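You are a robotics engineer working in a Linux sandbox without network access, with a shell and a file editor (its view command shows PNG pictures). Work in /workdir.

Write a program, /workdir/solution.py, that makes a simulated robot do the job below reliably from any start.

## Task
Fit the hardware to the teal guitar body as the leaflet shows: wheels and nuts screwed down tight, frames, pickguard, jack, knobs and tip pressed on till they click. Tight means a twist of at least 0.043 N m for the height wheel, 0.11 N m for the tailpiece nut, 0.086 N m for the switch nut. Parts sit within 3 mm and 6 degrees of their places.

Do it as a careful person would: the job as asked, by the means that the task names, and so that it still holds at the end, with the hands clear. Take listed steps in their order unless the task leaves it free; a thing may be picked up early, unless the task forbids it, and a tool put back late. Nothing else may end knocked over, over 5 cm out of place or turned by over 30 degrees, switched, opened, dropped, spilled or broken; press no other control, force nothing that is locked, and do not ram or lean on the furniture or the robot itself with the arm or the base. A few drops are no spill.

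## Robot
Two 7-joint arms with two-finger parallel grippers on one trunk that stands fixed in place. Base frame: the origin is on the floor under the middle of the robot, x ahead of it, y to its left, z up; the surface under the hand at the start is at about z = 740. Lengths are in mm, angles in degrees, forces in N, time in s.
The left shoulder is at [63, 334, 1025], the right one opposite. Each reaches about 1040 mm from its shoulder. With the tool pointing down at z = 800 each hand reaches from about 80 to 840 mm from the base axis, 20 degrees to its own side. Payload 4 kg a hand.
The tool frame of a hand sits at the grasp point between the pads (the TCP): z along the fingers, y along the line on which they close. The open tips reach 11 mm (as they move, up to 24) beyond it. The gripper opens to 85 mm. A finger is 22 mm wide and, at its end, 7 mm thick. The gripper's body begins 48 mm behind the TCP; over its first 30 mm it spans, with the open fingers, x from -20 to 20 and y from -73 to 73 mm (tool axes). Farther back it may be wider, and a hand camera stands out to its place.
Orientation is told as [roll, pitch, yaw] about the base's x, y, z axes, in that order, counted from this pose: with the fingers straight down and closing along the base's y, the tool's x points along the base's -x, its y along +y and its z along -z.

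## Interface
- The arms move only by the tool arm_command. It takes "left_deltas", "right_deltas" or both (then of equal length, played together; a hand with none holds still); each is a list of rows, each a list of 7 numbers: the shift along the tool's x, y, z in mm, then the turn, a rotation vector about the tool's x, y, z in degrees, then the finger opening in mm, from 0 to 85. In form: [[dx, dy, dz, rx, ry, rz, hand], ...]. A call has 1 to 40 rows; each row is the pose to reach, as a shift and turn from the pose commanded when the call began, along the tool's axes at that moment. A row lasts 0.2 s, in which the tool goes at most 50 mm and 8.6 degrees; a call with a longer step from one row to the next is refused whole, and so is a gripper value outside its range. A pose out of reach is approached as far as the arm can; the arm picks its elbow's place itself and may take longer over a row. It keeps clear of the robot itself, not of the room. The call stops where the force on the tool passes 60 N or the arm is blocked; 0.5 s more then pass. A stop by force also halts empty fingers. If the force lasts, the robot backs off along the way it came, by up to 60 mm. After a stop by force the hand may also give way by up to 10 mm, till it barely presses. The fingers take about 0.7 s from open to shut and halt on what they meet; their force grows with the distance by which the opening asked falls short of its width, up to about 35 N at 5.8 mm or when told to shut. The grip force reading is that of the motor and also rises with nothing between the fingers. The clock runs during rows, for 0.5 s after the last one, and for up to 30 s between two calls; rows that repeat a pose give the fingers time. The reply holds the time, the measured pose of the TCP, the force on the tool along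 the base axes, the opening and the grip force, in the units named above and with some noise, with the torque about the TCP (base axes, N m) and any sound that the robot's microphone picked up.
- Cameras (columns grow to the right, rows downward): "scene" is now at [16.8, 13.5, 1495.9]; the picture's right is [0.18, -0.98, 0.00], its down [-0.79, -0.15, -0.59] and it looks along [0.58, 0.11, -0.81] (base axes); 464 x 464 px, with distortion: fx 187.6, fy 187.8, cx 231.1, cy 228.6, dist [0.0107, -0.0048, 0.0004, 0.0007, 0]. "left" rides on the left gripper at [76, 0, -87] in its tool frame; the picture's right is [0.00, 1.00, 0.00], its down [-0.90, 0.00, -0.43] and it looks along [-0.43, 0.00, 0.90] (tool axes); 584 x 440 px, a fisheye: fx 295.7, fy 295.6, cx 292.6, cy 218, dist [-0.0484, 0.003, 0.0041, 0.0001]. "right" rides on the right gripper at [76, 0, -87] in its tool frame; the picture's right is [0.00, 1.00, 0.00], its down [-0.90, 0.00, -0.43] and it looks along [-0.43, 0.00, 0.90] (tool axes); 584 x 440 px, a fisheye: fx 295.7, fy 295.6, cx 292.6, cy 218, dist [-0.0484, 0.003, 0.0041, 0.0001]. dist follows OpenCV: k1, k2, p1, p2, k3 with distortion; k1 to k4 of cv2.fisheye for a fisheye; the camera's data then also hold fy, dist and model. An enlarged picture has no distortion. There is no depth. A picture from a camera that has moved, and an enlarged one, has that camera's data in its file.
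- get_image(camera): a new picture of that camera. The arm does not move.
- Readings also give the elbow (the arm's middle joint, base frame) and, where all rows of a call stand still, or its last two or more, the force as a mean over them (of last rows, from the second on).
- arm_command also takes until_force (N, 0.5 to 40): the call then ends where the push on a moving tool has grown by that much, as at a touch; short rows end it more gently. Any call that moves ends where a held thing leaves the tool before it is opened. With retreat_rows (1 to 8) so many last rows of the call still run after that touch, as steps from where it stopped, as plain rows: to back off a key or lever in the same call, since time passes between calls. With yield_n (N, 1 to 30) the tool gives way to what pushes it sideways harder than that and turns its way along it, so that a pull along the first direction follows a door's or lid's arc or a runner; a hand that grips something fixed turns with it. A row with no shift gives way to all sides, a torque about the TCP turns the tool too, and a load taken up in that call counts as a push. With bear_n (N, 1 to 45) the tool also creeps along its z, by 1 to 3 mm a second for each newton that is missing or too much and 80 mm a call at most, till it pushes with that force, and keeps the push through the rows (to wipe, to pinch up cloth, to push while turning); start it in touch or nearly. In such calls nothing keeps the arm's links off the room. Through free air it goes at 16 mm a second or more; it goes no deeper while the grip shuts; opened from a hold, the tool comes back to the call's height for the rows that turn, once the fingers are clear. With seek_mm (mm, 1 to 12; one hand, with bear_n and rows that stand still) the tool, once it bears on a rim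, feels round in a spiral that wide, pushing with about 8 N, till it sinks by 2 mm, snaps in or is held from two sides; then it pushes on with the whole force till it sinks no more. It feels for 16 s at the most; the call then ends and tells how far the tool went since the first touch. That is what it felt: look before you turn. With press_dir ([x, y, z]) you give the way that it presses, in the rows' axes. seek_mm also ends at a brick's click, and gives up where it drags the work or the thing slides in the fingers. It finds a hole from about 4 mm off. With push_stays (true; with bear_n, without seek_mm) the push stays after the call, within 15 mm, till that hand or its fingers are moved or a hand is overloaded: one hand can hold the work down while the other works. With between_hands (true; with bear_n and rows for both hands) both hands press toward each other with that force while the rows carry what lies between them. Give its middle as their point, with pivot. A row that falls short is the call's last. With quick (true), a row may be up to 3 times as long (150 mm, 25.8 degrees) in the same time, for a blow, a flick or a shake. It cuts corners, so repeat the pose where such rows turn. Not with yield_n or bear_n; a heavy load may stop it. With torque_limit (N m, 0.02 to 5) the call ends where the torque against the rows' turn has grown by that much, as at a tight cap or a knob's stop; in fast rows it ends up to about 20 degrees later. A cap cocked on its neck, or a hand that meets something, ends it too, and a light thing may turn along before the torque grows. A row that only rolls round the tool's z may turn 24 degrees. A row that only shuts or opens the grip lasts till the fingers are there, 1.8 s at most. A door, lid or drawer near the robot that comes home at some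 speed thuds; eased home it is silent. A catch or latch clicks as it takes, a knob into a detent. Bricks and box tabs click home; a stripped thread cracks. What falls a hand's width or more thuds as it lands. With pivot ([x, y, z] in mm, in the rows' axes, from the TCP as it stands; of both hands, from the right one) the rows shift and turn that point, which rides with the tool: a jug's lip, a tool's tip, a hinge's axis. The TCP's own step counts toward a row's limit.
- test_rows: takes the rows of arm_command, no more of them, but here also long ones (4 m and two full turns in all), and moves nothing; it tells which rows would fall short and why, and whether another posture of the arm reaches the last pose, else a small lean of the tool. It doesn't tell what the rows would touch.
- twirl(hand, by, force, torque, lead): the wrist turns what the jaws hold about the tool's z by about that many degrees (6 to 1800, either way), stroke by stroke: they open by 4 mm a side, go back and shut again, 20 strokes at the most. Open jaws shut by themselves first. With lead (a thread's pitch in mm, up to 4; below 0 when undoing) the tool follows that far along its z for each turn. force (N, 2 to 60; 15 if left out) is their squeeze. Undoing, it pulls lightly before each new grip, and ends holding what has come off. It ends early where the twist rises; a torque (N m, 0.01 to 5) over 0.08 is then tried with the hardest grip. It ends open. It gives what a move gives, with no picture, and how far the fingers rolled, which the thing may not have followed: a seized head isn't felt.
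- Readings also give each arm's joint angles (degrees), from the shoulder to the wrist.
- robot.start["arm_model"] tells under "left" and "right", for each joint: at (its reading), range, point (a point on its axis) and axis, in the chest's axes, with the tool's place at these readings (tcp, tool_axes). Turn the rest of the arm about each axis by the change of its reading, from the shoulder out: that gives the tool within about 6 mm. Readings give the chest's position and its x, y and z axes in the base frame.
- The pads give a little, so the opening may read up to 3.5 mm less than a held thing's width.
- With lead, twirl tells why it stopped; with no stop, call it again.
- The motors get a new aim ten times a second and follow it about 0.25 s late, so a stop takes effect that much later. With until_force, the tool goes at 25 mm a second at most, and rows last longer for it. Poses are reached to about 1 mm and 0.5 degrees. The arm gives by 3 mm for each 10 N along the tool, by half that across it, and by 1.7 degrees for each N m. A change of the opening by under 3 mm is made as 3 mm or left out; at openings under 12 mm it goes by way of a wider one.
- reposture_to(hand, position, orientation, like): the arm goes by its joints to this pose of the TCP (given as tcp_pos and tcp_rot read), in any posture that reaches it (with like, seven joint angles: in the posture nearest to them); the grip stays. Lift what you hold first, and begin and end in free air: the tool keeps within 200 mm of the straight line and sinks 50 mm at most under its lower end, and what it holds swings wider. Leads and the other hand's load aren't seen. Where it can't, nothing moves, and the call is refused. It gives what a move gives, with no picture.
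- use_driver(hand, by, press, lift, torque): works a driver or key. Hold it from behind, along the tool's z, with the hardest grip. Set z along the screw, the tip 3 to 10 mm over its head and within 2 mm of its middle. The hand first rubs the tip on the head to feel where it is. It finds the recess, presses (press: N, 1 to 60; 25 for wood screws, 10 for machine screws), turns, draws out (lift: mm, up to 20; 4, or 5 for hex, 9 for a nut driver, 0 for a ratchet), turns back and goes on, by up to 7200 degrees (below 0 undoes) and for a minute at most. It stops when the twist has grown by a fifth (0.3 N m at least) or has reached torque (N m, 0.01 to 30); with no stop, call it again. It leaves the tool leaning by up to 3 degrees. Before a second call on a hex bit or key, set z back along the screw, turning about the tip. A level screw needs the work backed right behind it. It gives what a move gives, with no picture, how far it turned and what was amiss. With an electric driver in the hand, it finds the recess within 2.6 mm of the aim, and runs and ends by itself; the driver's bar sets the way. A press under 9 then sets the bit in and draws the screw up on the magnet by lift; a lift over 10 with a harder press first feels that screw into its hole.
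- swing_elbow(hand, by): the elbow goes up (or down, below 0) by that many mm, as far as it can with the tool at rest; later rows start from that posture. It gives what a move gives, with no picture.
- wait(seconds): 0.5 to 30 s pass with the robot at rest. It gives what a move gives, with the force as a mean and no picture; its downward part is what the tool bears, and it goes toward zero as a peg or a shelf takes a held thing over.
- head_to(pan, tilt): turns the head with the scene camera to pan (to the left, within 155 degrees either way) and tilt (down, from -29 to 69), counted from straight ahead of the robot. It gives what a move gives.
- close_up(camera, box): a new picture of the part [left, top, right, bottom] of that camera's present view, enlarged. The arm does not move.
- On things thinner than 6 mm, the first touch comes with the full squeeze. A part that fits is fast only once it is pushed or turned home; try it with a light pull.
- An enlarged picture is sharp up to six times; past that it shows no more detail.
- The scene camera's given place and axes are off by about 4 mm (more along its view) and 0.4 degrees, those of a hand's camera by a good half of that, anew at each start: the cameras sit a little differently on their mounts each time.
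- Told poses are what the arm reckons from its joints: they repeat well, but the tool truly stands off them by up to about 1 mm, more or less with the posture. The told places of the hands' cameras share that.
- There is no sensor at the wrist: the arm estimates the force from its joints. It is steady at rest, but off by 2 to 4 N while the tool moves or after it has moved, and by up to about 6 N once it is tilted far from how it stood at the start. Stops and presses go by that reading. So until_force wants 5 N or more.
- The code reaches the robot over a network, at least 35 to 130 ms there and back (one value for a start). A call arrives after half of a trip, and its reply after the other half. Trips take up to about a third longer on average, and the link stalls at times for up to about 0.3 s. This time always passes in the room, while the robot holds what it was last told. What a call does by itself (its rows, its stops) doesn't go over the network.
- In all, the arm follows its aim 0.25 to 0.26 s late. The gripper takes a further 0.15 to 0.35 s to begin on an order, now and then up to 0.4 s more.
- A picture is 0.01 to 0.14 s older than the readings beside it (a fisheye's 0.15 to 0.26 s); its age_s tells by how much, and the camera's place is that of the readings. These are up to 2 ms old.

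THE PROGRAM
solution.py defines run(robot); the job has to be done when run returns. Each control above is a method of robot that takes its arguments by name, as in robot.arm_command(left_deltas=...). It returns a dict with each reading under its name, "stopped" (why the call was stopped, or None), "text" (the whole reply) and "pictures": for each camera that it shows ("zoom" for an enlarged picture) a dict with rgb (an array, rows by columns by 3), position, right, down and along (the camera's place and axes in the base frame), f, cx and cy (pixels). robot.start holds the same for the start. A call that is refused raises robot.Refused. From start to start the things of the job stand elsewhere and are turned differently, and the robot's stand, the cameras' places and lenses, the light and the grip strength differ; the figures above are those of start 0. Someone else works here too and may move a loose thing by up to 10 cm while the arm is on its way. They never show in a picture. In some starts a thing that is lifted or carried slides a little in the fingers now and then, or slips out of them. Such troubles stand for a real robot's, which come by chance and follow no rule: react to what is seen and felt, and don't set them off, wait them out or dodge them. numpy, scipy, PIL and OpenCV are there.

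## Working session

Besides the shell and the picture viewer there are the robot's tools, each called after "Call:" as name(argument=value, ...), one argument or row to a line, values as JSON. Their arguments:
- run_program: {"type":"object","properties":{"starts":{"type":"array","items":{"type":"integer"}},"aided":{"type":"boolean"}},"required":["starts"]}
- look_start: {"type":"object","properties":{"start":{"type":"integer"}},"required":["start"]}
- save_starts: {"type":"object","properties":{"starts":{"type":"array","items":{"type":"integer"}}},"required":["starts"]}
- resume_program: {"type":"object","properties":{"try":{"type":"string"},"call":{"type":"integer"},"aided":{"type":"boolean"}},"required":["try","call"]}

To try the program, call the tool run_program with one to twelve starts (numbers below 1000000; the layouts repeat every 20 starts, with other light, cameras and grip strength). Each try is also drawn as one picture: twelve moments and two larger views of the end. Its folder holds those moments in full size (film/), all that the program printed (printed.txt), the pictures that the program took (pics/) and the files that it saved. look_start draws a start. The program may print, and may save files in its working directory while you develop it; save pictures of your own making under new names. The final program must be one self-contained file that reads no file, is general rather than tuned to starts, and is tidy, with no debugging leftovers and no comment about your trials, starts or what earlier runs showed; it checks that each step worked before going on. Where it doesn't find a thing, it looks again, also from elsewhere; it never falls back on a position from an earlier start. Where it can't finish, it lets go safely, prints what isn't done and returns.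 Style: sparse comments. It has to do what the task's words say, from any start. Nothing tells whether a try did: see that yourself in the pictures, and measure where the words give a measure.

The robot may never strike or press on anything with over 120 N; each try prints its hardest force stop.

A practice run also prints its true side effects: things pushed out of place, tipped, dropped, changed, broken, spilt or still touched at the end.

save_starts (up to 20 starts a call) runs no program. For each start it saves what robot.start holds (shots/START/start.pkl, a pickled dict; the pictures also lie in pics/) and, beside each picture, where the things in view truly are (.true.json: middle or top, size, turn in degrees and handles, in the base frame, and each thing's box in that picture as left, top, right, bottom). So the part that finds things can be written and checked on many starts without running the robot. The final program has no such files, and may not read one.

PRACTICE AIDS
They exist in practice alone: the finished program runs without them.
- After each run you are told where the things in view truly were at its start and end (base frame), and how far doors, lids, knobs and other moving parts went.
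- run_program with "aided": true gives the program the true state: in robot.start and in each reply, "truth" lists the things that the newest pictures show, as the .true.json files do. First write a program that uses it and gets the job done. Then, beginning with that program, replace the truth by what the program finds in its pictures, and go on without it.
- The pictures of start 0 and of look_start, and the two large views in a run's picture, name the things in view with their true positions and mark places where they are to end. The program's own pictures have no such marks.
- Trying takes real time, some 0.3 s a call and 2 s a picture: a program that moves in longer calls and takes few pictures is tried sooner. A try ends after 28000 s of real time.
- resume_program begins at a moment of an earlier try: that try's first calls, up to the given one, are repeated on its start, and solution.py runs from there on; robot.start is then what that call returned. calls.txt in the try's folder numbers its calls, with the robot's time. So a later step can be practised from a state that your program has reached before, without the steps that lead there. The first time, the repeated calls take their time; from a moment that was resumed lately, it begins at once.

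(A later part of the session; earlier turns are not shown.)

```bash
cd /workdir && wc -l dev/p[1-5]*.py && cat dev/final.sh && cat dev/p4_bench.py
```

```text
  403 dev/p1_vision.py
  320 dev/p2_models.py
  188 dev/p3_arm.py
  276 dev/p4_bench.py
  600 dev/p5_job.py
 1787 total
#!/bin/sh
cd /workdir/dev; cat p1_vision.py p2_models.py p3_arm.py p4_bench.py p5_job.py > ../solution.py; (cd /tmp && python3 /workdir/solution.py)

# ---------------------------------------------------------------- the bench

class Part:
    def __init__(self, kind, frame):
        self.kind, self.frame = kind, frame
        self.paleness = np.inf  # measured while it stands as it came; one that was handled keeps its turn
        self.trust = 1.0  # how clearly it was seen
        self.ready = True  # whether it is held well enough to be put in its place

    def middle(self):
        return carry(self.frame, [0, 0, self.kind.height / 2])

    def tilt(self):
        return min(self.kind.tilts, key=lambda tilt: abs(tilt - tilt_of(self.frame)))

    def handicap(self):
        """A toppled slender part shows little but straight edges, which many things have."""
        return 0.1 * bool(self.kind.slender and self.tilt())

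    def skin(self):
        return carry(self.frame, self.kind.skin)

    def tone(self, plan):
        """Its lightness against the surroundings, its redness and its yellowness."""
        points = carry(self.frame, 0.8 * at_height(circle(self.kind.width / 2), self.kind.height))
        light, red, yellow = np.median(plan.tones(points), 0)
        return light - np.percentile(plan.tone[[0, -1], :, 0], 70), red, yellow

    def oriented(self, plan):
        """A pickup on its side has much the same edges either way round, but only its foot is brass."""
        middle, foot = self.middle(), carry(self.frame, at_height(circle(8), 0))
        shown = self.kind is PICKUP and self.tilt() == 90 and unit(plan.eye - middle) @ self.frame[:3, 2] < -0.3
        if shown and not gold(*np.median(plan.tones(foot), 0)):
            return Part(self.kind, pose(middle, 180) @ pose(-middle) @ self.frame)
        return self

    def covers(self, *points):
        hull = hull_of(self.skin())
        return any(depth_in(hull, point) > -3 for point in points)

    def distance(self, frame):
        """How far its farthest point is from where it would be at the frame."""
        twins = swung(frame, range(0, 360, self.kind.period or 3))
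        return min(norm(carry(twin, self.kind.skin) - self.skin()).max() for twin in twins)

    def perched(self, plan):
        """The (score, part) that matches best nearby at any height and slant, as when it lies on other things."""
        part, kind = self, self.kind
        steps = [10, 14, *np.divide((500, 200), kind.radius)] if kind.period else [7, 14, 14, 0]
        moves = np.array(list(itertools.product(*((0, -step, step) if step else [0] for step in steps))))
        for size in (1, 1, 0.5, 0.5, 0.25, 0.25):
            middle = part.middle()
            frames = [pose(middle + rise * unit(plan.eye - middle), axes=turn(part.frame[:3, :3] @ angles))
                      @ pose(-middle) @ part.frame for rise, *angles in size * moves]
            score, frame = plan.scan(kind.shape, frames, 8 * size, max(0.5 + kind.radius / 150, 2.4 * size))[0]
            part = Part(kind, frame)
        return score, part


def depth_on(frame, outline, place):
    return depth_in(outline, carry(inverse(frame), [*place[:2], frame[2, 3]]))


class Bench:
    """What has been seen so far, and the room that it leaves."""

    def __init__(self):
        self.body = self.mat = self.leaflet = None
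        self.loose, self.origins = [], []  # where the parts lie, and where they lay at first
        self.fitted, self.placed = [], None  # in the body's frame; the placed part is not fastened yet
        self.refuted, self.tried = [], []  # finds that were not borne out, and hand frames that failed to grip
        self.before, self.after = [], None  # the head's views at the start, before this step and after a loss
        self.squint = np.zeros(3)  # how far off the head sees things
        self.upset = set()  # kinds that may no longer lie the way they came

    def mounted(self):
        return self.fitted + [self.placed] * bool(self.placed)

    def shape(self):
        shape = body_shape()
        for part in self.mounted():
            shape.join(part.kind.shape, part.frame)
        return shape

    def on_body(self, place):
        return depth_on(self.body, OUTLINE, place) > 0

    def floor(self, place):
        return TABLE + (BODY_HEIGHT if self.on_body(place) else 3 * (depth_on(self.mat, MAT, place) > 0))

    def level(self, place):
        """The height at which a small thing lies there: on the floor, on a flat part or on the next peg."""
        for site in STEPS[len(self.fitted):][:1]:
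            if norm(carry(self.body, [*site.at, 0])[:2] - place[:2]) < 5:
                return self.body[2, 3] + site.caught
        tops = [carry(self.body, part.skin())[:, 2].max() for part in self.fitted
                if part.kind in (PICKUP, GUARD, PLATE, RING) and depth_on(self.body, hull_of(part.skin()), place) > -2]
        return max(tops, default=self.floor(place))

    def stand(self, part):
        return part.kind.stand * (part.frame[2, 3] > self.floor(part.middle()) + 6)

    def refute(self, part):
        self.loose.remove(part)
        self.refuted += [part] * bool(part.trust < 1)

    def novelty(self, part):
        """The share of a supposed part that was not there before the last loss."""
        if not self.after:
            return 0.0
        middle, points = part.middle(), part.skin() + self.squint
        if not self.on_body(middle) and self.on_body(self.after.spot(self.after.cell(middle), self.body[2, 3])):
            return 0.6  # the body hides it from the head
        worked = self.on_body(middle) or any(len(around(stand, middle, 20)) for stand in self.stands())
        return min((norm(view.tones(points) - self.after.tones(points)) > 0.12).mean()
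                   for view in self.before[:1 + worked])

    def credit(self, part):
        """What speaks for or against a supposed part, besides its edges."""
        refuted = sum(other.kind is part.kind and other.covers(part.middle()) for other in self.refuted)
        stayed = any(other.kind is part.kind and other.covers(part.middle()) for other in self.origins)
        return 0.4 * (max(self.novelty(part), 0.7 * stayed) - 0.5) * bool(self.after) - 0.12 * refuted

    def taken(self, part):
        """Whether something else that is known accounts for a supposed part."""
        middle, others = part.middle(), [other for other in self.loose if other.kind is not part.kind]
        others += [Part(other.kind, self.body @ other.frame) for other in self.mounted()]
        if self.novelty(part) < 0.4:
            return any(other.covers(middle) for other in others)
        return any(norm(other.middle() - middle) + 2 * abs(other.kind.radius - part.kind.radius) < 15
                   for other in others)

    def screens(self, point, eye):
        point, eye = carry(inverse(self.leaflet), [point, eye])
        return LEAFLET_BULK.hides(point[None], eye)[0]

    def stands(self):
        return [carry(part.frame, part.kind.rack) for part in self.origins if part.kind.stand]

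    def obstacles(self, without=None):
        if self.leaflet is None:
            return np.zeros((0, 3))
        on_body = np.vstack([BODY_SKIN, *(part.skin() for part in self.mounted())])
        return np.vstack([carry(self.body, on_body), carry(self.leaflet, LEAFLET_SKIN), *self.stands(),
                          *(part.skin() for part in self.loose if part is not without)])

    def bumps(self, without=None):
        """Points on all that ends the free and level ground."""
        lines = [(self.mat, MAT), *((self.body, outline) for outline in (OUTLINE, *HOLLOWS))]
        obstacles = self.obstacles(without)
        return np.vstack([obstacles[abs(obstacles[:, 2] - self.body[2, 3]) > 1], *self.stands(),
                          *(carry(frame, at_height(border(line, 4), 0)) for frame, line in lines)])[:, :2]

    def bounds(self):
        """What limits the room for setting things down, and the places that are known to bear them."""
        known = hull_of(np.vstack([carry(self.mat, at_height(MAT, 0)), *(part.skin() for part in self.origins)]))
        places = [place for place in spread(known, 12) if all(depth_on(self.body, pit, place) < 0 for pit in HOLLOWS)]
        return KDTree(np.vstack([self.bumps(), border(known, 4)])), np.array(places)

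    def way(self, arm, goal, opening):
        """Frames that lead a hand to the goal, clear of everything; a part is carried low."""
        boxes, obstacles = arm.boxes(opening), self.obstacles()
        room, step = (14, 30) if arm.load else (25, 45)
        ends = (arm.aim, goal)
        options = []
        for margin, pull in itertools.product((room, 3), (None, 0, 70, 140)):
            if options and pull is None:
                break
            stops = list(ends)
            if pull is not None:
                radius = max(330, min(arm.polar(end)[1] for end in ends) - pull)
                stops[1:1] = [pose([*arm.outward(end[:3, 3]) * (radius - arm.polar(end)[1]), 0]) @ end for end in ends]
            level = [arm.aim] + [frame for a, b in zip(stops, stops[1:]) for frame in arm.route(a, b, step)]
            heights = []
            for frame in level:
                nearby = around(obstacles, frame[:3, 3], 260)
                lift = TABLE + 30 - lowest(frame, boxes)
                frame = raised(frame, lift if arm.load else max(lift, 0))
                gap = min(margin, *(norm(frame[:2, 3] - end[:2, 3]) / 6 for end in ends))
                while clearance(raised(frame, gap - margin), boxes, nearby) < gap:
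                    frame = raised(frame, 6)
                heights.append(frame[2, 3])
            heights = np.array([max(heights[max(0, n - 1):n + 2]) for n in range(len(level))])
            heights = np.minimum(np.maximum.accumulate(heights), np.maximum.accumulate(heights[::-1])[::-1])
            frames = [arm.aim]
            for frame in [raised(frame, z - frame[2, 3]) for frame, z in zip(level, heights)] + [goal]:
                frames += between(frames[-1], frame, step + 3, 8.2)
            if all(arm.stretch(frame) < max(728, arm.stretch(arm.aim) + 1) for frame in frames):
                options.append((len(frames) + heights.max() / 10, frames[1:]))
                if heights.max() < max(TABLE + 150, arm.aim[2, 3] + 1, goal[2, 3] + 1):
                    break
        if not options:
            raise Setback(f"the {arm.side} arm has no free way")
        return cheapest_first(options)[0][1]

    def vantage(self, arm, middle, height):
        """The (cost, hand frame) from which the arm's camera looks down on a place best."""
        options, obstacles = [(np.inf, None)], around(self.obstacles(), middle, 500)
        for lean in (0, 8, 16, 24, 32, -8, -16):
            for yaw in range(0, 360, 15):
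                axes = attitude(yaw_of(self.body) + yaw, arm.outward(middle) * lean)
                sight = axes @ unit(np.array([0.2, 0, -1]))
                hand = pose(middle + sight * height / sight[2] - axes @ arm.mount[:3, 3], axes=axes)
                if arm.reaches(hand) and clearance(hand, arm.boxes(85), obstacles) > 35:
                    turning = abs(arm.polar(hand)[3] - arm.polar(arm.frame)[3])
                    slant = np.degrees(np.arccos(-sight[2]))
                    options.append((slant + 0.3 * abs(wrap(yaw, 180)) + 0.3 * abs(lean) + 0.03 * turning, hand))
        return cheapest_first(options)[0]

    def standing(self, place, floor, without=None):
        """The obstacles that stand higher than the floor around a place."""
        obstacles = around(self.obstacles(without), place, 300)
        return obstacles[obstacles[:, 2] > floor + 1.5]

    def settings(self, arm, load, width, frames, drop=0):
        """Those of the frames at which the arm can set its load down, the easiest first."""
        floor = self.floor(frames[0][:3, 3])
        obstacles = self.standing(frames[0][:3, 3], floor)
        boxes, options = hand_boxes(width, width + 7), []
        for frame in frames:
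            hand = frame @ inverse(load.frame)
            if tilt_of(hand) < STEEPEST + 3 and arm.works_at(hand):
                room = clearance(hand, boxes, obstacles)
                if room > 0.5 and lowest(hand, boxes) > floor - 2.5 - drop:
                    options.append((arm.effort(hand) + max(0, 5 - room), frame))
        return [frame for _, frame in cheapest_first(options)]

    def seatings(self, arm, load, width, site):
        yaws = np.arange(0, 360, site.kind.period or 15) + (0 if site.kind.period else yaw_of(load.frame))
        return self.settings(arm, load, width, swung(self.body @ site.frame(site.caught), yaws))

    def marks(self, site):
        """The edges on the body that a site's part has to meet."""
        hull = carry(site.frame(0), at_height(site.kind.hull, 0))[:, :2]
        return self.shape().only(lambda point: depth_in(hull, point) > -3)

    def peek(self, arm, hand, site):
        """A frame near the given one, from which neither the load nor the fingers hide the site."""
        marks = carry(self.body, self.marks(site).points)
        screen = gripper_shape(arm.width).join(arm.load.kind.shape, arm.load.frame)
        options, obstacles = [], around(self.obstacles(), hand[:3, 3], 260)
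        for shift in grid((0, 15, 30, 50), (0, -25, 25, -50, 50)):
            frame = pose(turn([0, 0, yaw_of(hand)]) @ [*shift, 0]) @ hand
            if not shift.any() or arm.reaches(frame) and clearance(frame, arm.boxes(0), obstacles) > 6:
                points = carry(inverse(frame), marks)
                seen = ~screen.hides(points, arm.mount[:3, 3]) & (project(arm.lens, arm.mount, points)[:, 1] > 5)
                options.append((seen.mean() - norm(shift) / 200, frame))
        return best_of(options)[1]

    def grasp(self, arm, part, site):
        """The (cost, hand frame in the part's frame, width, opening) by which the arm best takes a part."""
        kind, tilt = part.kind, part.tilt()
        floor = (self.floor if kind.large else self.level)(part.middle())
        obstacles = self.standing(part.middle(), floor, part)
        best = (np.inf, None, 0, 0)
        for cost, hold, width in kind.rescues(tilt) if tilt else kind.grasps(self.stand(part)):
            hand = part.frame @ hold
            if cost >= best[0]:
                break
            if not arm.works_at(hand):
                continue
            for opening in (width + GAPE, width + GAPE / 2):
                boxes = hand_boxes(width, opening)
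                room = min(clearance(hand, boxes, obstacles), lowest(hand, boxes[2:]) - floor)
                cost += 3 * np.clip(5 - room, 0, 5)
                if room > 1:
                    break
            ground = max(self.floor(carry(hand, [0, side * (width / 2 + 7), -tip_depth(width)])) for side in (-1, 1))
            cost += 40 * (ground > carry(part.frame, [hold[0, 3], 0, kind.height])[2] - 1 and not tilt)
            cost += arm.effort(hand) + 3 * max(0, floor - 3 - lowest(hand, boxes))
            cost += 8 * sum(angle_between(hand, other) + 3 * norm((hand - other)[:3, 3]) < 40 for other in self.tried)
            if room > 1 and cost < best[0]:
                cost += 0 if tilt or self.seatings(arm, Part(kind, inverse(hold)), width, site) else DETOUR
                best = cheapest_first([best, (cost, hold, width, opening)])[0]
        return best
```

```bash
cd /workdir && cat dev/p5_job.py
```

```text
# ---------------------------------------------------------------- looking

class Looker:
    """Moves the hands about the bench and finds out what is where."""

    def __init__(self, robot):
        self.robot, self.bench, self.heard = robot, Bench(), []
        self.arms = [Arm(robot, side, self.heard) for side in ("right", "left")]
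        self.shifts = itertools.cycle([(0, 0), (40, 30), (-40, -50), (50, -40), (-30, 60)])

    def travel(self, arm, goal, opening=None):
        for other in self.arms:
            if other is not arm and goal is not arm.home:
                self.park(other)
        frames = self.bench.way(arm, goal, opening or 0)
        arm.follow(frames + [goal], opening)

    def park(self, arm):
        if norm(arm.frame[:3, 3] - arm.home[:3, 3]) > 30:
            self.travel(arm, arm.home)
        if arm.tangled():
            arm.untangle()

    def overlook(self, middle, height, arms=None):
        options = [(*self.bench.vantage(arm, middle, height), arm) for arm in arms or self.arms]
        _, hand, arm = min(options, key=lambda option: option[0] + norm(option[2].frame[:3, 3] - middle) / 30)
        if hand is not None:
            self.travel(arm, hand, None if arm.load else 85)
            return arm

    def head_plan(self, middle, half, grain):
        lens = self.robot.get_image(camera="scene")["pictures"]["scene"]
        picture = enlarge(self.robot, "scene", lens, told_camera(lens), patch(middle, half))
        return Plan(picture, told_camera(picture), middle, half, grain)

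    def find_body(self):
        for pan, tilt in ((0, 54), (25, 50), (-25, 50)):
            self.robot.head_to(pan=pan, tilt=tilt)
            plan = self.head_plan(np.array([*540 * heading(pan + 6), TABLE + BODY_HEIGHT]), (330, 430), 1.25)
            teal = np.float32((plan.tone[..., 1] < -0.25) & plan.valid)[::4, ::4] - 0.25
            guesses = []
            for yaw in range(0, 360, 5):
                stamp = np.zeros((105, 105), np.float32)
                cv2.fillPoly(stamp, [np.int32(carry(pose(yaw=yaw), at_height(OUTLINE, 0))[:, 1::-1] / 5 + 52.5)], 1)
                cover = cv2.filter2D(teal, -1, stamp, borderType=cv2.BORDER_CONSTANT) / stamp.sum()
                guesses.append((cover.max(), pose(plan.spot(4 * np.argwhere(cover == cover.max())[0]), yaw)))
            cover, guess = best_of(guesses)
            shape = self.bench.shape().rim(OUTLINE, -1.5)
            score, guess = plan.scan(shape, swung(guess, range(-10, 11)), 30, 2.5)[0]
            if cover > 0.35 and score > 0.3:
                self.bench.body = fit([(plan, shape)], guess, [5, 5, 0, 0, 0, 3], (4, 2, 2))[0]
                return
        raise Setback("the guitar body was not found")

    def find_leaflet(self):
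        behind = raised(self.bench.body, -BODY_HEIGHT) @ pose([250, 0, 0])
        plan = self.head_plan(carry(behind, [50, 0, 130]), (330, 400), 1.5)
        shape = leaflet_shape()
        frames = [behind @ pose([*shift, 0], yaw) for shift in grid((-60, -20, 20, 60), range(-120, 121, 40))
                  for yaw in range(-21, 22, 2)]
        guess = plan.scan(shape, frames, 24, 4.5)[0][1]
        self.bench.leaflet = fit([(plan, shape)], guess, [9, 9, 0, 0, 0, 3], (6, 4, 3, 2))[0]

    def remeasure(self, shape, frame, height, arms=None):
        """The frame of a large thing as a hand sees it from above, or None."""
        arm = self.overlook(frame[:3, 3], height, arms)
        if arm:
            plan = arm.look(frame[:3, 3], 330, 0.9, zoom=False)
            score, guess = plan.scan(shape, swung(frame, range(-30, 31)), 105, 2.7)[0]
            if score > 0.35:
                return fit([(plan, shape)], guess, [5, 5, 0, 0, 0, 3], (3, 2, 1.5, 1.5))[0]

    def overlook_body(self, arms=None):
        body = self.remeasure(self.bench.shape().rim(OUTLINE, -1.5), self.bench.body, 270, arms)
        if body is None:
            raise Setback("the guitar body was lost from sight")
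        self.bench.body = body

    def glance(self):
        for arm in self.arms:
            self.park(arm)
        return self.head_plan(carry(self.bench.mat, [60, 0, -BODY_HEIGHT]), (330, 640), 2)

    def sight_site(self, arm, site):
        """Measures the body afresh; gives its frame as told by the site's own edges."""
        bench, shape, at = self.bench, self.bench.shape(), np.array([*site.at, 0])
        level = pose([*carry(bench.body, at)[:2], TABLE + BODY_HEIGHT], yaw_of(bench.body))
        blockers = [(arm.load.kind.shape, arm.frame @ arm.load.frame)] if arm.load else []
        plan = arm.look(level[:3, 3] + 5 * UP, 90, 0.2, blockers=blockers)
        score, guess = best_of((score - 0.03 * abs(yaw), frame) for yaw in (0, -1, 1)
                               for score, frame in plan.scan(shape, [level @ pose(yaw=yaw) @ pose(-at)], 6, 0.6))
        if score < 0.42:
            self.overlook_body([arm])
            raise Setback("the body was not where it had been seen")
        bench.body = fit([(plan, shape)], guess, [3, 3, 0.3, 0.05, 0.05, 0.5], about=at)[0]
        slack = [1, 1, 0, 0, 0, 0.5 * bool(site.kind.period)]
        return fit([(plan, bench.marks(site))], bench.body, slack, (1, 0.6, 0.4, 0.3), about=at)[0]

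    def examine(self, arm, guess):
        """Takes a close look at a supposed part; gives the part that lies there, or None."""
        bench, kind, middle = self.bench, guess.kind, guess.middle()
        upset, floor = kind in bench.upset, (bench.floor if kind.large else bench.level)(middle)
        rivals = [(other, other.rests[0]) for other in dict.fromkeys(site.kind for site in STEPS[len(bench.fitted):])
                  if not (other is kind or other.period or kind.period)]
        rivals += [(kind, rest) for rest in kind.rests if upset]
        distance = norm(carry(arm.frame, arm.mount[:3, 3]) - middle)
        plan = arm.look(middle, 1.1 * max(kind.radius, RING.radius) + 12, max(kind.grain, distance / 1800))
        sways = np.arange(-3, 4) * 60 / kind.radius if kind.period or guess.tilt() else [0]
        options = [(kind, [frame @ pose(-middle) @ guess.frame for frame in swung(pose(middle), sways)])]
        for rival, rest in rivals:
            spot = plan.spot(plan.cell(middle), floor + Part(rival, rest).middle()[2])
            options.append((rival, rival.turns(pose([*spot[:2], floor], bearing_of(guess.frame[:, 0])), rest, 1.2)))
        found, bumps = [], around(bench.bumps(guess), middle, kind.radius + 25)
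        favour = min(0.08, 0.02 * len(bench.tried)) * (guess in bench.loose)
        for n, (rival, frames) in enumerate(options):
            score, frame = plan.scan(rival.shape, frames, 8 + 4 * upset, 0.5 + rival.radius / 150)[0]
            part = Part(rival, frame).oriented(plan)
            roving = upset and rival is kind and part.covers(*bumps)
            if n or not roving:
                slack = [3, 3, 0.1, 0, 0, 3 * bool(kind.period or part.tilt())]
                found.append((score + favour * (n == 0) - part.handicap(), part, slack))
            if roving and score > 0.3:
                score, part = part.perched(plan)
                if part.middle()[2] > bench.floor(part.middle()) - 2 and part.skin()[:, 2].min() > TABLE - 5:
                    score -= part.handicap() + (0.05 if kind.large else 0.08)
                    found.append((score + favour * (n == 0), part, [3] * 6))
        for score, part, slack in cheapest_first(found)[::-1]:
            least = part.kind.match - 0.05 * bool(part.tilt()) - 0.13 * (upset and guess in bench.loose)
            score += 0.1 * bench.novelty(part)
            if score > least and part.kind.tint(*part.tone(plan)) and plan.shows(part.middle()[None]).all():
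                shape = Shape().join(part.kind.shape, part.frame)
                shift, support = fit([(plan, shape)], pose(), slack, about=part.middle())
                part.frame = shift @ part.frame
                part.trust = np.mean([score, support.mean(), support.min()]) + bench.credit(part)
                if not part.tilt():
                    part.paleness = np.dot(part.tone(plan), [1, 0, 3])
                return part

    def lack(self, kind, trust=SURE):
        """How many parts of a kind are not accounted for."""
        parts = self.bench.loose + self.bench.mounted() + [arm.load for arm in self.arms if arm.load]
        found = sum(part.kind is kind and part.trust > trust for part in parts)
        return sum(site.kind is kind for site in STEPS) - found

    def accept(self, part):
        """Notes a find. Of two on one spot, and of more than the kit has, the least trusted one is dropped."""
        bench = self.bench
        if part and not bench.taken(part):
            fellows = [other for other in bench.loose if other.kind is part.kind]
            twins = [other for other in fellows if other.covers(part.middle())]
            bench.loose.append(part)
            if twins or self.lack(part.kind, -np.inf) < 0:
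                bench.loose.remove(min([part, *(twins or fellows)], key=lambda other: other.trust))

    def hints(self, plan, kind, tiles):
        """Yields (score, part) for the likeliest places of a kind in a wide view."""
        bench, upset = self.bench, kind in self.bench.upset
        for tile, rest in itertools.product(tiles, kind.rests if upset else kind.rests[:1]):
            floors = [bench.floor(tile + shift) for shift in grid((-50, 0, 50), (-50, 0, 50))]
            for level in (TABLE, TABLE + BODY_HEIGHT)[:1 + upset]:
                if any(abs(floor - level) < 9 for floor in floors):
                    for score, frame in plan.scan(kind.outline, kind.turns(pose([*tile, level]), rest, 3.8), 50, 1.6):
                        middle = Part(kind, frame).middle()
                        rise = bench.floor(middle) - level
                        if score > 0.22 and abs(rise) < 9 and not bench.screens(middle, plan.eye):
                            part = Part(kind, raised(frame, rise))
                            yield score + 2 * bench.credit(part) - part.handicap(), part

    def scout(self, arm, middle, half, kinds, least):
        """Looks a stretch of the bench over for parts of these kinds."""
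        bench = self.bench
        plan = arm.look(middle, np.add(half, 90), 0.8, zoom=False)
        plan.blockers = []
        tiles = middle[:2] + grid(*(np.arange(50 - size, size, 100) for size in half))
        for kind in sorted(filter(self.lack, kinds), key=lambda kind: -kind.radius):
            met, patience = [part for part in bench.loose if part.kind is kind and part.trust > SURE], 2
            patience += 3 * (kind in bench.upset)
            for score, hint in cheapest_first(self.hints(plan, kind, tiles))[::-1]:
                if score < least or not (patience and self.lack(kind)):
                    break
                if not bench.taken(hint) and not any(other.covers(hint.middle()) for other in met):
                    part = self.examine(arm, hint)
                    self.accept(part)
                    met.append(hint)
                    patience -= part not in bench.loose

    def sweep(self, kinds, least):
        shift = next(self.shifts)
        for x, y in ((-85, -400), (215, -400), (215, 0), (-85, 0), (-85, 400), (215, 400)):
            middle = carry(self.bench.mat, [x + shift[0], y + shift[1], -BODY_HEIGHT])
            arm = any(map(self.lack, kinds)) and self.overlook(middle, 380)
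            if arm:
                self.scout(arm, middle, (150, 200), kinds, least)

    def seek(self, lost, site):
        """Looks for a part round the place where it last was; it may have fallen right into its own."""
        bench, kind, middle = self.bench, lost.kind, np.array([*lost.middle()[:2], TABLE])
        bench.after = self.glance()
        self.overlook_body()
        placed = Part(kind, bench.body @ site.frame(site.caught))
        arm = self.overlook(middle, 300)
        if arm:
            if bench.novelty(placed) > 0.3 and norm(placed.middle() - middle) < 130:
                self.accept(self.examine(arm, placed))
            self.scout(arm, middle, (150, 150), [kind], 0.33)
        for part in [part for part in bench.loose if part.kind is kind]:
            if min(part.distance(bench.body @ site.frame(height)) for height in (site.caught, site.seat)) < 3.5:
                bench.loose.remove(part)
                bench.placed = Part(kind, site.frame(site.caught))

    def survey(self):
        bench = self.bench
        for arm in self.arms[::-1]:
            self.park(arm)
        self.find_body()
        self.find_leaflet()
        bench.mat = bench.body
        bench.before = [self.glance()]
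        for arm in self.arms[::-1]:
            for x, y in ((0, 330), (-60, 260), (0, 100), (80, 380)):
                if self.overlook(carry(bench.body, [x, y * arm.sign, 0]), 280, [arm]) and arm.calibrate():
                    break
        leaflet = self.remeasure(leaflet_shape().only(lambda point: point[2] < 100), bench.leaflet, 380)
        bench.leaflet = bench.leaflet if leaflet is None else leaflet
        self.overlook_body()
        bench.squint, bench.mat = (bench.mat - bench.body)[:3, 3], bench.body
        self.sweep(KINDS, 0.5)
        self.sweep([kind for kind in KINDS if self.lack(kind, 0.36)], 0.33)
        for part in bench.loose:
            bench.origins.append(Part(part.kind, part.frame))
            part.trust += 0.2


# ---------------------------------------------------------------- the job

ATTEMPTS = 15
NUDGES = [np.sqrt(k) * heading(137.5 * k - 105) * [0.42, 0.3] + [0.2, 0] for k in range(16)]


class Fitter(Looker):
    def choose(self, site):
        """The arm and the loose part that suit a site best; one that fell on the body goes first."""
        bench, kind = self.bench, site.kind
        self.sweep([kind], 0.33)
        parts = [part for part in bench.loose if part.kind is kind]
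        if kind is PICKUP:  # the cream one comes first
            parts = [] if self.lack(kind, -np.inf) else [max(parts, key=lambda part: part.paleness)]
        for part in parts:
            if kind is FRAME and len(bench.tried) < 3 and 3.5 < part.distance(bench.body @ site.frame(0)) < 30:
                self.ease_on(part, site)
                raise Setback(f"the {kind.name} hung on its pickup")
        options = [(bench.grasp(arm, part, site)[0] + norm(arm.frame[:3, 3] - part.middle()) / 150
                    - bench.floor(part.middle()), arm, part) for part in parts for arm in self.arms]
        for cost, arm, part in cheapest_first(options):
            if cost < np.inf:
                return arm, part
        for part in parts:
            bench.refute(part)
        raise Setback(f"no hand can get at the {kind.name}" if parts else f"the {kind.name} was not found")

    def ease_on(self, part, site):
        """Strokes a frame that hangs on its pickup outward from within, so that it drops into its place."""
        bench, arm = self.bench, self.upright_arm(site, self.arms[0])
        hand = min(swung(bench.body @ site.frame(site.entry + 2 + tip_depth(0)), (0, 180)), key=arm.effort)
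< truncated lines 266-314 >
...     return [raised(hand, z) @ pads @ pose(axes=turn(angles)) @ inverse(pads)
                    for z, *angles in itertools.product(*spans)]

        slides = np.arange(-10.5, 5, 1.5)
        guesses = [(0, [hand], 1.5, [2, 1, 0.2, 0.3, 0.5, 1])]
        if kind.period:
            guesses += [(0.06, moved(slides, [0], range(-24, 25, 3), [0]), 6, [3] * 6),
                        (0.06, moved([0], range(-15, 16, 3), range(-6, 7, 3), range(-8, 9)), 6, [3] * 6)]
        else:  # the tilt of a small round part hardly shows, so it takes strong evidence
            guesses += [(0.02 if kind.large else 0.1, moved(slides, [0], [0], [0]), 1.5, [1, 1, 3, 0.3, 0.5, 1]),
                        (0.2, moved(slides, [0], range(-40, 41, 5), [0]), 6, [3, 1, 3, 0.3, 5, 1])]
        _, frame, slack = best_of((score - handicap, frame, slack) for handicap, frames, reach, slack in guesses
                                  for score, frame in plan.scan(shape, frames, reach, 0.5))
        frame = fit([(plan, shape)], frame, slack, about=middle)[0]
        arm.load.frame = inverse(hand) @ frame @ arm.load.frame

    def release(self, arm):
        load, arm.load = arm.load, None
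        arm.fingers(arm.span + 7)
        return Part(load.kind, arm.frame @ load.frame)

    def upright_arm(self, site, preferred):
        """An arm that reaches a site with its fingers straight down."""
        place = carry(self.bench.body, [*site.at, 0])[:2]
        return min(self.arms, key=lambda arm: max(norm(place - arm.shoulder[:2]), 695) - (arm is preferred))

    def lay(self, arm, frame):
        hand = frame @ inverse(arm.load.frame)
        self.travel(arm, raised(hand, 30))
        arm.move(raised(hand, 12), step=15)
        arm.feel(raised(hand, -16), 6, 1.2)
        part = Part(self.release(arm).kind, frame)
        self.bench.loose.append(part)
        self.bench.upset.add(part.kind)
        arm.move(arm.aim @ pose([0, 0, 40]), step=20)
        if part.kind.slender and part.tilt():
            self.roll_over(arm, part)

    def roll_over(self, arm, part):
        """Tips a slender part onto its next face by stroking its upper edge with the shut fingertips."""
        kind, middle = part.kind, part.middle()
        ground = pose([*middle[:2], self.bench.floor(middle)], bearing_of(part.frame[:3, 0]))
        _, reach, height = carry(inverse(ground), part.skin()).max(0)
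        if kind is BRIDGE and part.tilt() > 90:  # it rocks on its saddles, so a push will do
            path = [(y - 18, height - 4 + np.clip(y / 3 - 1, 0, 4)) for y in range(0, 25, 3)]
        else:
            path = [(reach + 2.5 + y, z - 1.5) for z, y in height * heading(np.arange(0, 61, 10))]
        stroke = [pose(carry(ground, [0, y, z + tip_depth(0)]), yaw_of(arm.aim)) for y, z in path]
        arm.move(raised(stroke[0], 20), 0)
        arm.send(between(arm.aim, stroke[0], 4) + stroke, until_force=15)
        part.frame = ground @ pose([0, reach + height / 2, 0]) @ kind.rest(90 * (part.tilt() > 90))
        arm.move(raised(arm.aim, 40), step=20)

    def landings(self, arm):
        """Yields the frames on the ground that the load may be left at: its rests, and last as it is held."""
        load, kind = arm.load, arm.load.kind
        for tilt in kind.tilts[:kind.tilts.index(Part(kind, arm.frame @ load.frame).tilt()) + 1]:
            rest, twins = kind.rest(tilt), swung(load.frame, range(0, 360, kind.period or 15))
            load.frame = min(twins, key=lambda held: tilt_of(rest @ inverse(held)))
            yield rest
        yield pose([*-load.middle()[:2], -lowest(pose(), arm.boxes(0))]) @ load.frame

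    def lodgings(self, arm, taker):
        """Yields frames at which the load can be set down in reach of the taker, upright and near ones first."""
        bench, kind = self.bench, arm.load.kind
        bounds, spots = bench.bounds()
        spots = spots[bounds.query(spots)[0] > min(kind.radius, 30) + 12]
        spots = sorted(spots, key=lambda spot: norm(spot - arm.frame[:2, 3]) / 4 + sum(
            max(0, abs(norm(spot - other.shoulder[:2]) - 500) - 150) for other in (arm, taker)))
        for rest in self.landings(arm):
            toppled = tilt_of(rest) > 1
            margin = 10 + kind.width * (kind.slender and toppled)
            for spot in spots[:20] + spots[20::1 + len(spots) // 60]:
                frames = [frame @ rest for frame in swung(pose([*spot, bench.floor(spot)]), range(0, 360, 15))]
                frames = [frame for frame in frames if bounds.query(carry(frame, kind.skin)[:, :2])[0].min() > margin]
                frames = frames and bench.settings(arm, arm.load, arm.span, frames, drop=kind.stand)
                yield from frames[::3] if kind.period or toppled else frames[:1]

    def set_down(self, arm, site):
        """Leaves the load where a hand can take it better."""
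        taker = self.upright_arm(site, arm)
        for frame in self.lodgings(arm, taker):
            part = Part(site.kind, frame)
            if self.bench.grasp(taker, part, site)[0] < (DETOUR if part.tilt() else 10):
                return self.lay(arm, frame)
        self.unload(arm)

    def unload(self, arm):
        """Sets down what a hand still holds, if need be right below it."""
        if arm.load:
            for frame in self.lodgings(arm, arm):
                return self.lay(arm, frame)
            arm.feel(raised(arm.aim, TABLE - arm.aim[2, 3]), 6, 3)
            arm.lost = self.release(arm)
            raise Setback(f"there was no room for the {arm.lost.kind.name}")

    def insert(self, arm, site):
        """Slides the load into its place and lets go."""
        bench, hover = self.bench, max(site.entry + 20, 38)
        spot = inverse(bench.body) @ bench.seatings(arm, arm.load, arm.span, site)[0]

        def hand(body, height, nudge=(0, 0)):
            frame = body @ raised(spot, height - site.caught) @ inverse(arm.load.frame)
            return pose(turn([0, 0, yaw_of(frame)]) @ [*nudge, 0]) @ frame

        self.heard.clear()
        self.travel(arm, bench.peek(arm, hand(bench.body, hover), site))
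        body = self.sight_site(arm, site)
        arm.move(hand(body, hover), step=25)
        self.sight_load(arm)
        for nudge in NUDGES:
            arm.move(hand(body, site.entry + 4, nudge), step=15)
            arm.feel(hand(body, site.caught - 5, nudge), 7, 1.4)
            height = (inverse(body) @ arm.frame @ arm.load.frame)[2, 3]
            if height < site.seat - 2.5:
                break
            if height < site.caught + min(2.5, (site.entry - site.caught) / 2):
                bench.placed = Part(self.release(arm).kind, spot)
                return
            arm.move(raised(arm.aim, site.entry + 5 - height), step=10)
        arm.load.ready = bool(site.kind.stand)  # a thin part is hard to pick up again
        raise Setback(f"the {site.kind.name} did not slide into its place")

    def press(self, arm, site):
        """Presses a part home from above with the fingertips."""
        kind, body = site.kind, self.bench.body
        yaw = yaw_of(inverse(body) @ arm.aim)
        yaw = site.yaw + 180 * round((yaw - site.yaw) / 180) if kind.period else yaw
        touch = body @ pose([*site.at, site.caught + kind.height - kind.boss + tip_depth(kind.thumbs)], yaw)
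        push = np.array([*-0.3 * arm.outward(touch[:3, 3]), -1])  # a pressing arm gives outward as well as up
        over = pose(-5 * push) @ touch
        arm.move(raised(arm.aim, over[2, 3] + 3 - arm.aim[2, 3]), step=12)
        arm.move(over, kind.thumbs)
        for force in (30, 40):
            arm.feel(pose(33 * push) @ touch, force, 1.5)
            arm.send(between(arm.aim, over, 10) + [over])
            if self.heard[-1:] in (["snap"], ["click"]):
                return
        placed = self.bench.placed
        if not placed.ready:  # after a second failure it is taken out and fitted anew
            self.bench.loose.append(Part(kind, body @ placed.frame))
            self.bench.placed = None
        placed.ready = False
        raise Setback(f"the {kind.name} did not click")

    def screw(self, arm, site):
        """Turns a wheel or nut down stroke by stroke, till it resists with more than the twist asked."""
        kind = site.kind
        axis = self.bench.body @ pose([*site.at, site.seat + kind.grip + 0.3 + tip_depth(kind.width)])
        if kind is NUT:  # the tailpiece's bar leaves room only for short strokes with the fingers' edges
            holds, angles = swung(pose([6.5 * np.sign(site.at[0]), 0, 0]), (0, 180)), np.linspace(25, -25, 3)
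        else:
            holds, angles = swung(pose(), range(0, 360, 15)), np.linspace(105, -105, 10)
        hold = min(holds, key=lambda hold: arm.strain(axis @ hold))
        wide, shut = kind.width + 7, kind.width - site.squeeze

        def hand(angle):
            return axis @ pose(yaw=angle) @ hold

        def wind(path, openings, **options):
            if arm.send([hand(angle) for angle in path], openings, touching=True, **options):
                raise Setback(f"the hand met something while turning the {kind.name}")

        def resistance(angle):
            wind(angle - np.array([0, 4, 7, 10]), 0)
            gripped = arm.twist(axis[:3, 3])
            arm.fingers(wide)
            return gripped - arm.twist(axis[:3, 3])

        above = raised(hand(angles[1]), 24)
        clear = raised(arm.aim, above[2, 3] - arm.aim[2, 3])
        arm.follow(between(arm.aim, clear, 12) + arm.route(clear, above, 12) + [above], wide)
        if arm.feel(hand(angles[1]), 9, 4):
            raise Setback(f"the fingers met something beside the {kind.name}")
        wind(angles[[0, 0]], wide, quick=True)
        cycle, grips = [*angles, *angles[::-1]], [shut] * len(angles) + [wide] * len(angles)
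        lead, placed = site.pitch * np.ptp(angles) / 360, self.bench.placed
        strokes, twists = round((placed.frame[2, 3] - site.seat) / lead), []
        for _ in range(10):
            while strokes > 0:
                count = min(strokes, 40 // len(cycle))
                wind(cycle * count, grips * count, quick=True)
                strokes, twists = strokes - count, []
                placed.frame[2, 3] = max(site.seat, placed.frame[2, 3] - count * lead)
            # The twist that the fingers keep up depends on how they lie on the facets.
            twists = twists[-4:] + [resistance(angles[0] - 10 * k) for k in range(4)]
            if len(twists) == 8 and np.mean(twists) > 0.06 and sorted(twists)[-2] > site.twist + 0.02:
                return
            wind(angles[0] - np.array([20, 0]), wide, quick=True)
            strokes = 0 if np.mean(twists[-4:]) > 0.04 else int(220 / np.ptp(angles))
        raise Setback(f"the {kind.name} did not get tight")

    def sees_placed(self, arm, site):
        bench, kind, frame = self.bench, site.kind, self.bench.placed.frame
        frames = [bench.body @ raised(frame, rise) for rise in (0, site.seat - frame[2, 3])]
        plan = arm.look(Part(kind, frames[0]).middle(), kind.radius + 14, kind.grain,
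                        blockers=[(bench.shape().block(MAT, -40, 0), bench.body)])
        return plan.scan(kind.shape, frames, 3, 0.5 + kind.radius / 150)[0][0] > 0.55

    def visit(self, arm, site):
        """Goes over a part that is not fastened yet, and makes sure that it is still there."""
        bench, kind = self.bench, site.kind
        self.travel(arm, min(swung(bench.body @ site.frame(85), (0, 180)), key=arm.effort), max(40, kind.width + 7))
        if not self.sees_placed(arm, site):
            arm.lost, bench.placed = Part(kind, bench.body @ bench.placed.frame), None
            raise Setback(f"the {kind.name} has left its place")
        self.sight_site(arm, site)

    def deliver(self, site):
        if site.kind not in self.bench.upset:
            self.bench.before[1:] = [self.glance()]
        for _ in range(6):
            arm = next((arm for arm in self.arms if arm.load), None)
            if not arm:
                arm, part = self.choose(site)
                self.pick(arm, part, site)
            if arm.load.ready and self.bench.seatings(arm, arm.load, arm.span, site):
                self.insert(arm, site)
                return arm
            self.set_down(arm, site)
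        raise Setback(f"the {site.kind.name} cannot be held the way that its place needs")

    def resume(self, site):
        self.overlook_body()
        place = carry(self.bench.body, [*site.at, 0])
        arm = self.upright_arm(site, min(self.arms, key=lambda arm: norm(arm.frame[:3, 3] - place)))
        self.visit(arm, site)
        return arm

    def fasten(self, arm, site):
        bench, kind = self.bench, site.kind
        if (site.clicks or site.pitch) and self.upright_arm(site, arm) is not arm:
            arm = self.upright_arm(site, arm)
            self.visit(arm, site)
        if site.clicks:
            self.press(arm, site)
        if site.pitch:
            self.screw(arm, site)
        bench.placed.frame[2, 3] = site.seat
        arm.move(raised(arm.aim, bench.body[2, 3] + 85 - arm.aim[2, 3]), max(arm.opening, kind.width + 7), step=20)
        if not self.sees_placed(arm, site):
            raise Setback(f"the {kind.name} is not seen in its place")
        bench.fitted, bench.placed = bench.mounted(), None

    def back_off(self, arm):
        if self.bench.mat is not None and arm.frame[2, 3] < self.bench.floor(arm.frame[:3, 3]) + 70:
            if not arm.load:
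                arm.fingers(arm.width + 7)
            arm.move(raised(arm.aim, 40), step=15)

    def recover(self, site):
        for arm in self.arms:
            self.back_off(arm)
            if arm.lost:
                self.seek(arm.lost, site)
                arm.lost = None
            if arm.tangled() and not arm.load:
                self.park(arm)

    def complete(self, site):
        for _ in range(ATTEMPTS):
            try:
                self.recover(site)
                return self.fasten(self.resume(site) if self.bench.placed else self.deliver(site), site)
            except (Setback, self.robot.Refused) as setback:
                print(f"Setback: {setback}.")
                trouble = setback
                self.bench.upset.add(site.kind)
        raise trouble

    def work(self):
        self.survey()
        for site in STEPS:
            self.complete(site)


def run(robot):
    fitter = Fitter(robot)
    tidying = [functools.partial(action, arm)
               for action in (fitter.unload, fitter.back_off, fitter.park) for arm in fitter.arms]
    for stage in (fitter.work, *tidying):
        try:
            stage()
        except (Setback, robot.Refused) as setback:
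            print(f"Stopped: {setback}.")
    left = [site.kind.name for site in STEPS[len(fitter.bench.fitted):]]
    print(f"Not fitted: {', '.join(left)}." if left else "All the hardware is fitted.")
```

```bash
cd /workdir && sed -n 262,318p dev/p5_job.py; tail -5 dev/p3_arm.py | cat -A | tail -5; tail -3 dev/p4_bench.py | cat -A; awk 'length>120' dev/p[1-5]*.py; grep -n "RING" dev/p2_models.py
```

```text
    def ease_on(self, part, site):
        """Strokes a frame that hangs on its pickup outward from within, so that it drops into its place."""
        bench, arm = self.bench, self.upright_arm(site, self.arms[0])
        hand = min(swung(bench.body @ site.frame(site.entry + 2 + tip_depth(0)), (0, 180)), key=arm.effort)
        inside = pose([*part.middle()[:2], hand[2, 3]], yaw_of(hand))
        bench.tried.append(hand)
        self.travel(arm, raised(inside, 25), 0)
        bench.loose.remove(part)
        arm.lost = part
        if not arm.feel(inside, 6, 3):
            for x, y in ((0, 1), (0, -1), (1, 0), (-1, 0), (0, 1), (0, -1), (0, 0)):
                arm.feel(hand @ pose([24.5 * x, 12.5 * y, 0]), 5, 3)

    def pick(self, arm, part, site):
        bench, kind = self.bench, part.kind
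        _, hold, width, opening = bench.grasp(arm, part, site)
        bench.tried.append(part.frame @ hold)
        self.travel(arm, part.frame @ hold @ pose(APPROACH * UP), opening)
        found = self.examine(arm, part)
        if not (found and found.kind is kind and norm(found.middle() - part.middle()) < 6
                and angle_between(found.frame, part.frame) < 12):
            bench.refute(part)
            self.accept(found)
            arm.lost = part if self.lack(kind) else None
            raise Setback(f"the {kind.name} was not where it had been seen")
        part.frame = found.frame
        hand = part.frame @ hold
        arm.move(hand @ pose([0, 0, 26]), step=25)
        grounded = bool(kind.stand) and abs(part.frame[2, 3] - TABLE - kind.stand) > 2  # the tips must bear down
        if arm.feel(raised(hand, -2.5 * grounded), 9, 4) and arm.frame[2, 3] > hand[2, 3] + 2:
            raise Setback(f"the fingers met something beside the {kind.name}")
        arm.fingers(0)
        if abs(arm.width - width) > 4:
            bench.refute(part)
            arm.lost = part
            raise Setback(f"the fingers did not close on the {kind.name}")
        bench.loose.remove(part)
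        bench.tried.clear()
        held = inverse(arm.frame) @ part.frame
        held[1, 3] = inverse(hold)[1, 3]
        arm.load, arm.span = Part(kind, held), width
        arm.load.ready = tilt_of(part.frame) < (45 if kind.large else 3)
        arm.move(raised(arm.aim, 12), step=12)

    def sight_load(self, arm):
        """Measures how the part sits in the fingers, where it may have slid or swung."""
        kind, hand = arm.load.kind, arm.frame
        shape, middle = Shape().join(kind.shape, arm.load.frame), arm.load.middle()
        plan = arm.look(carry(hand, middle), kind.radius + 14, kind.grain)
        pads, hand = pose([0, 0, 3 - tip_depth(arm.span)]), arm.frame

        def moved(*spans):
            return [raised(hand, z) @ pads @ pose(axes=turn(angles)) @ inverse(pads)
                    for z, *angles in itertools.product(*spans)]

        slides = np.arange(-10.5, 5, 1.5)
        guesses = [(0, [hand], 1.5, [2, 1, 0.2, 0.3, 0.5, 1])]
        if support > 0.7:$
            self.mount = inverse(found) @ self.mount$
        return support > 0.7$
$
$
                cost += 0 if tilt or self.seatings(arm, Part(kind, inverse(hold)), width, site) else DETOUR$
                best = cheapest_first([best, (cost, hold, width, opening)])[0]$
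        return best$
290:RING = Kind("switch ring", holed(circle(16.85), 2, 6.45, [0]), 33, 2, -2, ledge=-0.5, rack=[circle(11)])
314:    Site(RING, SWITCH, 24, 3, 0),
```

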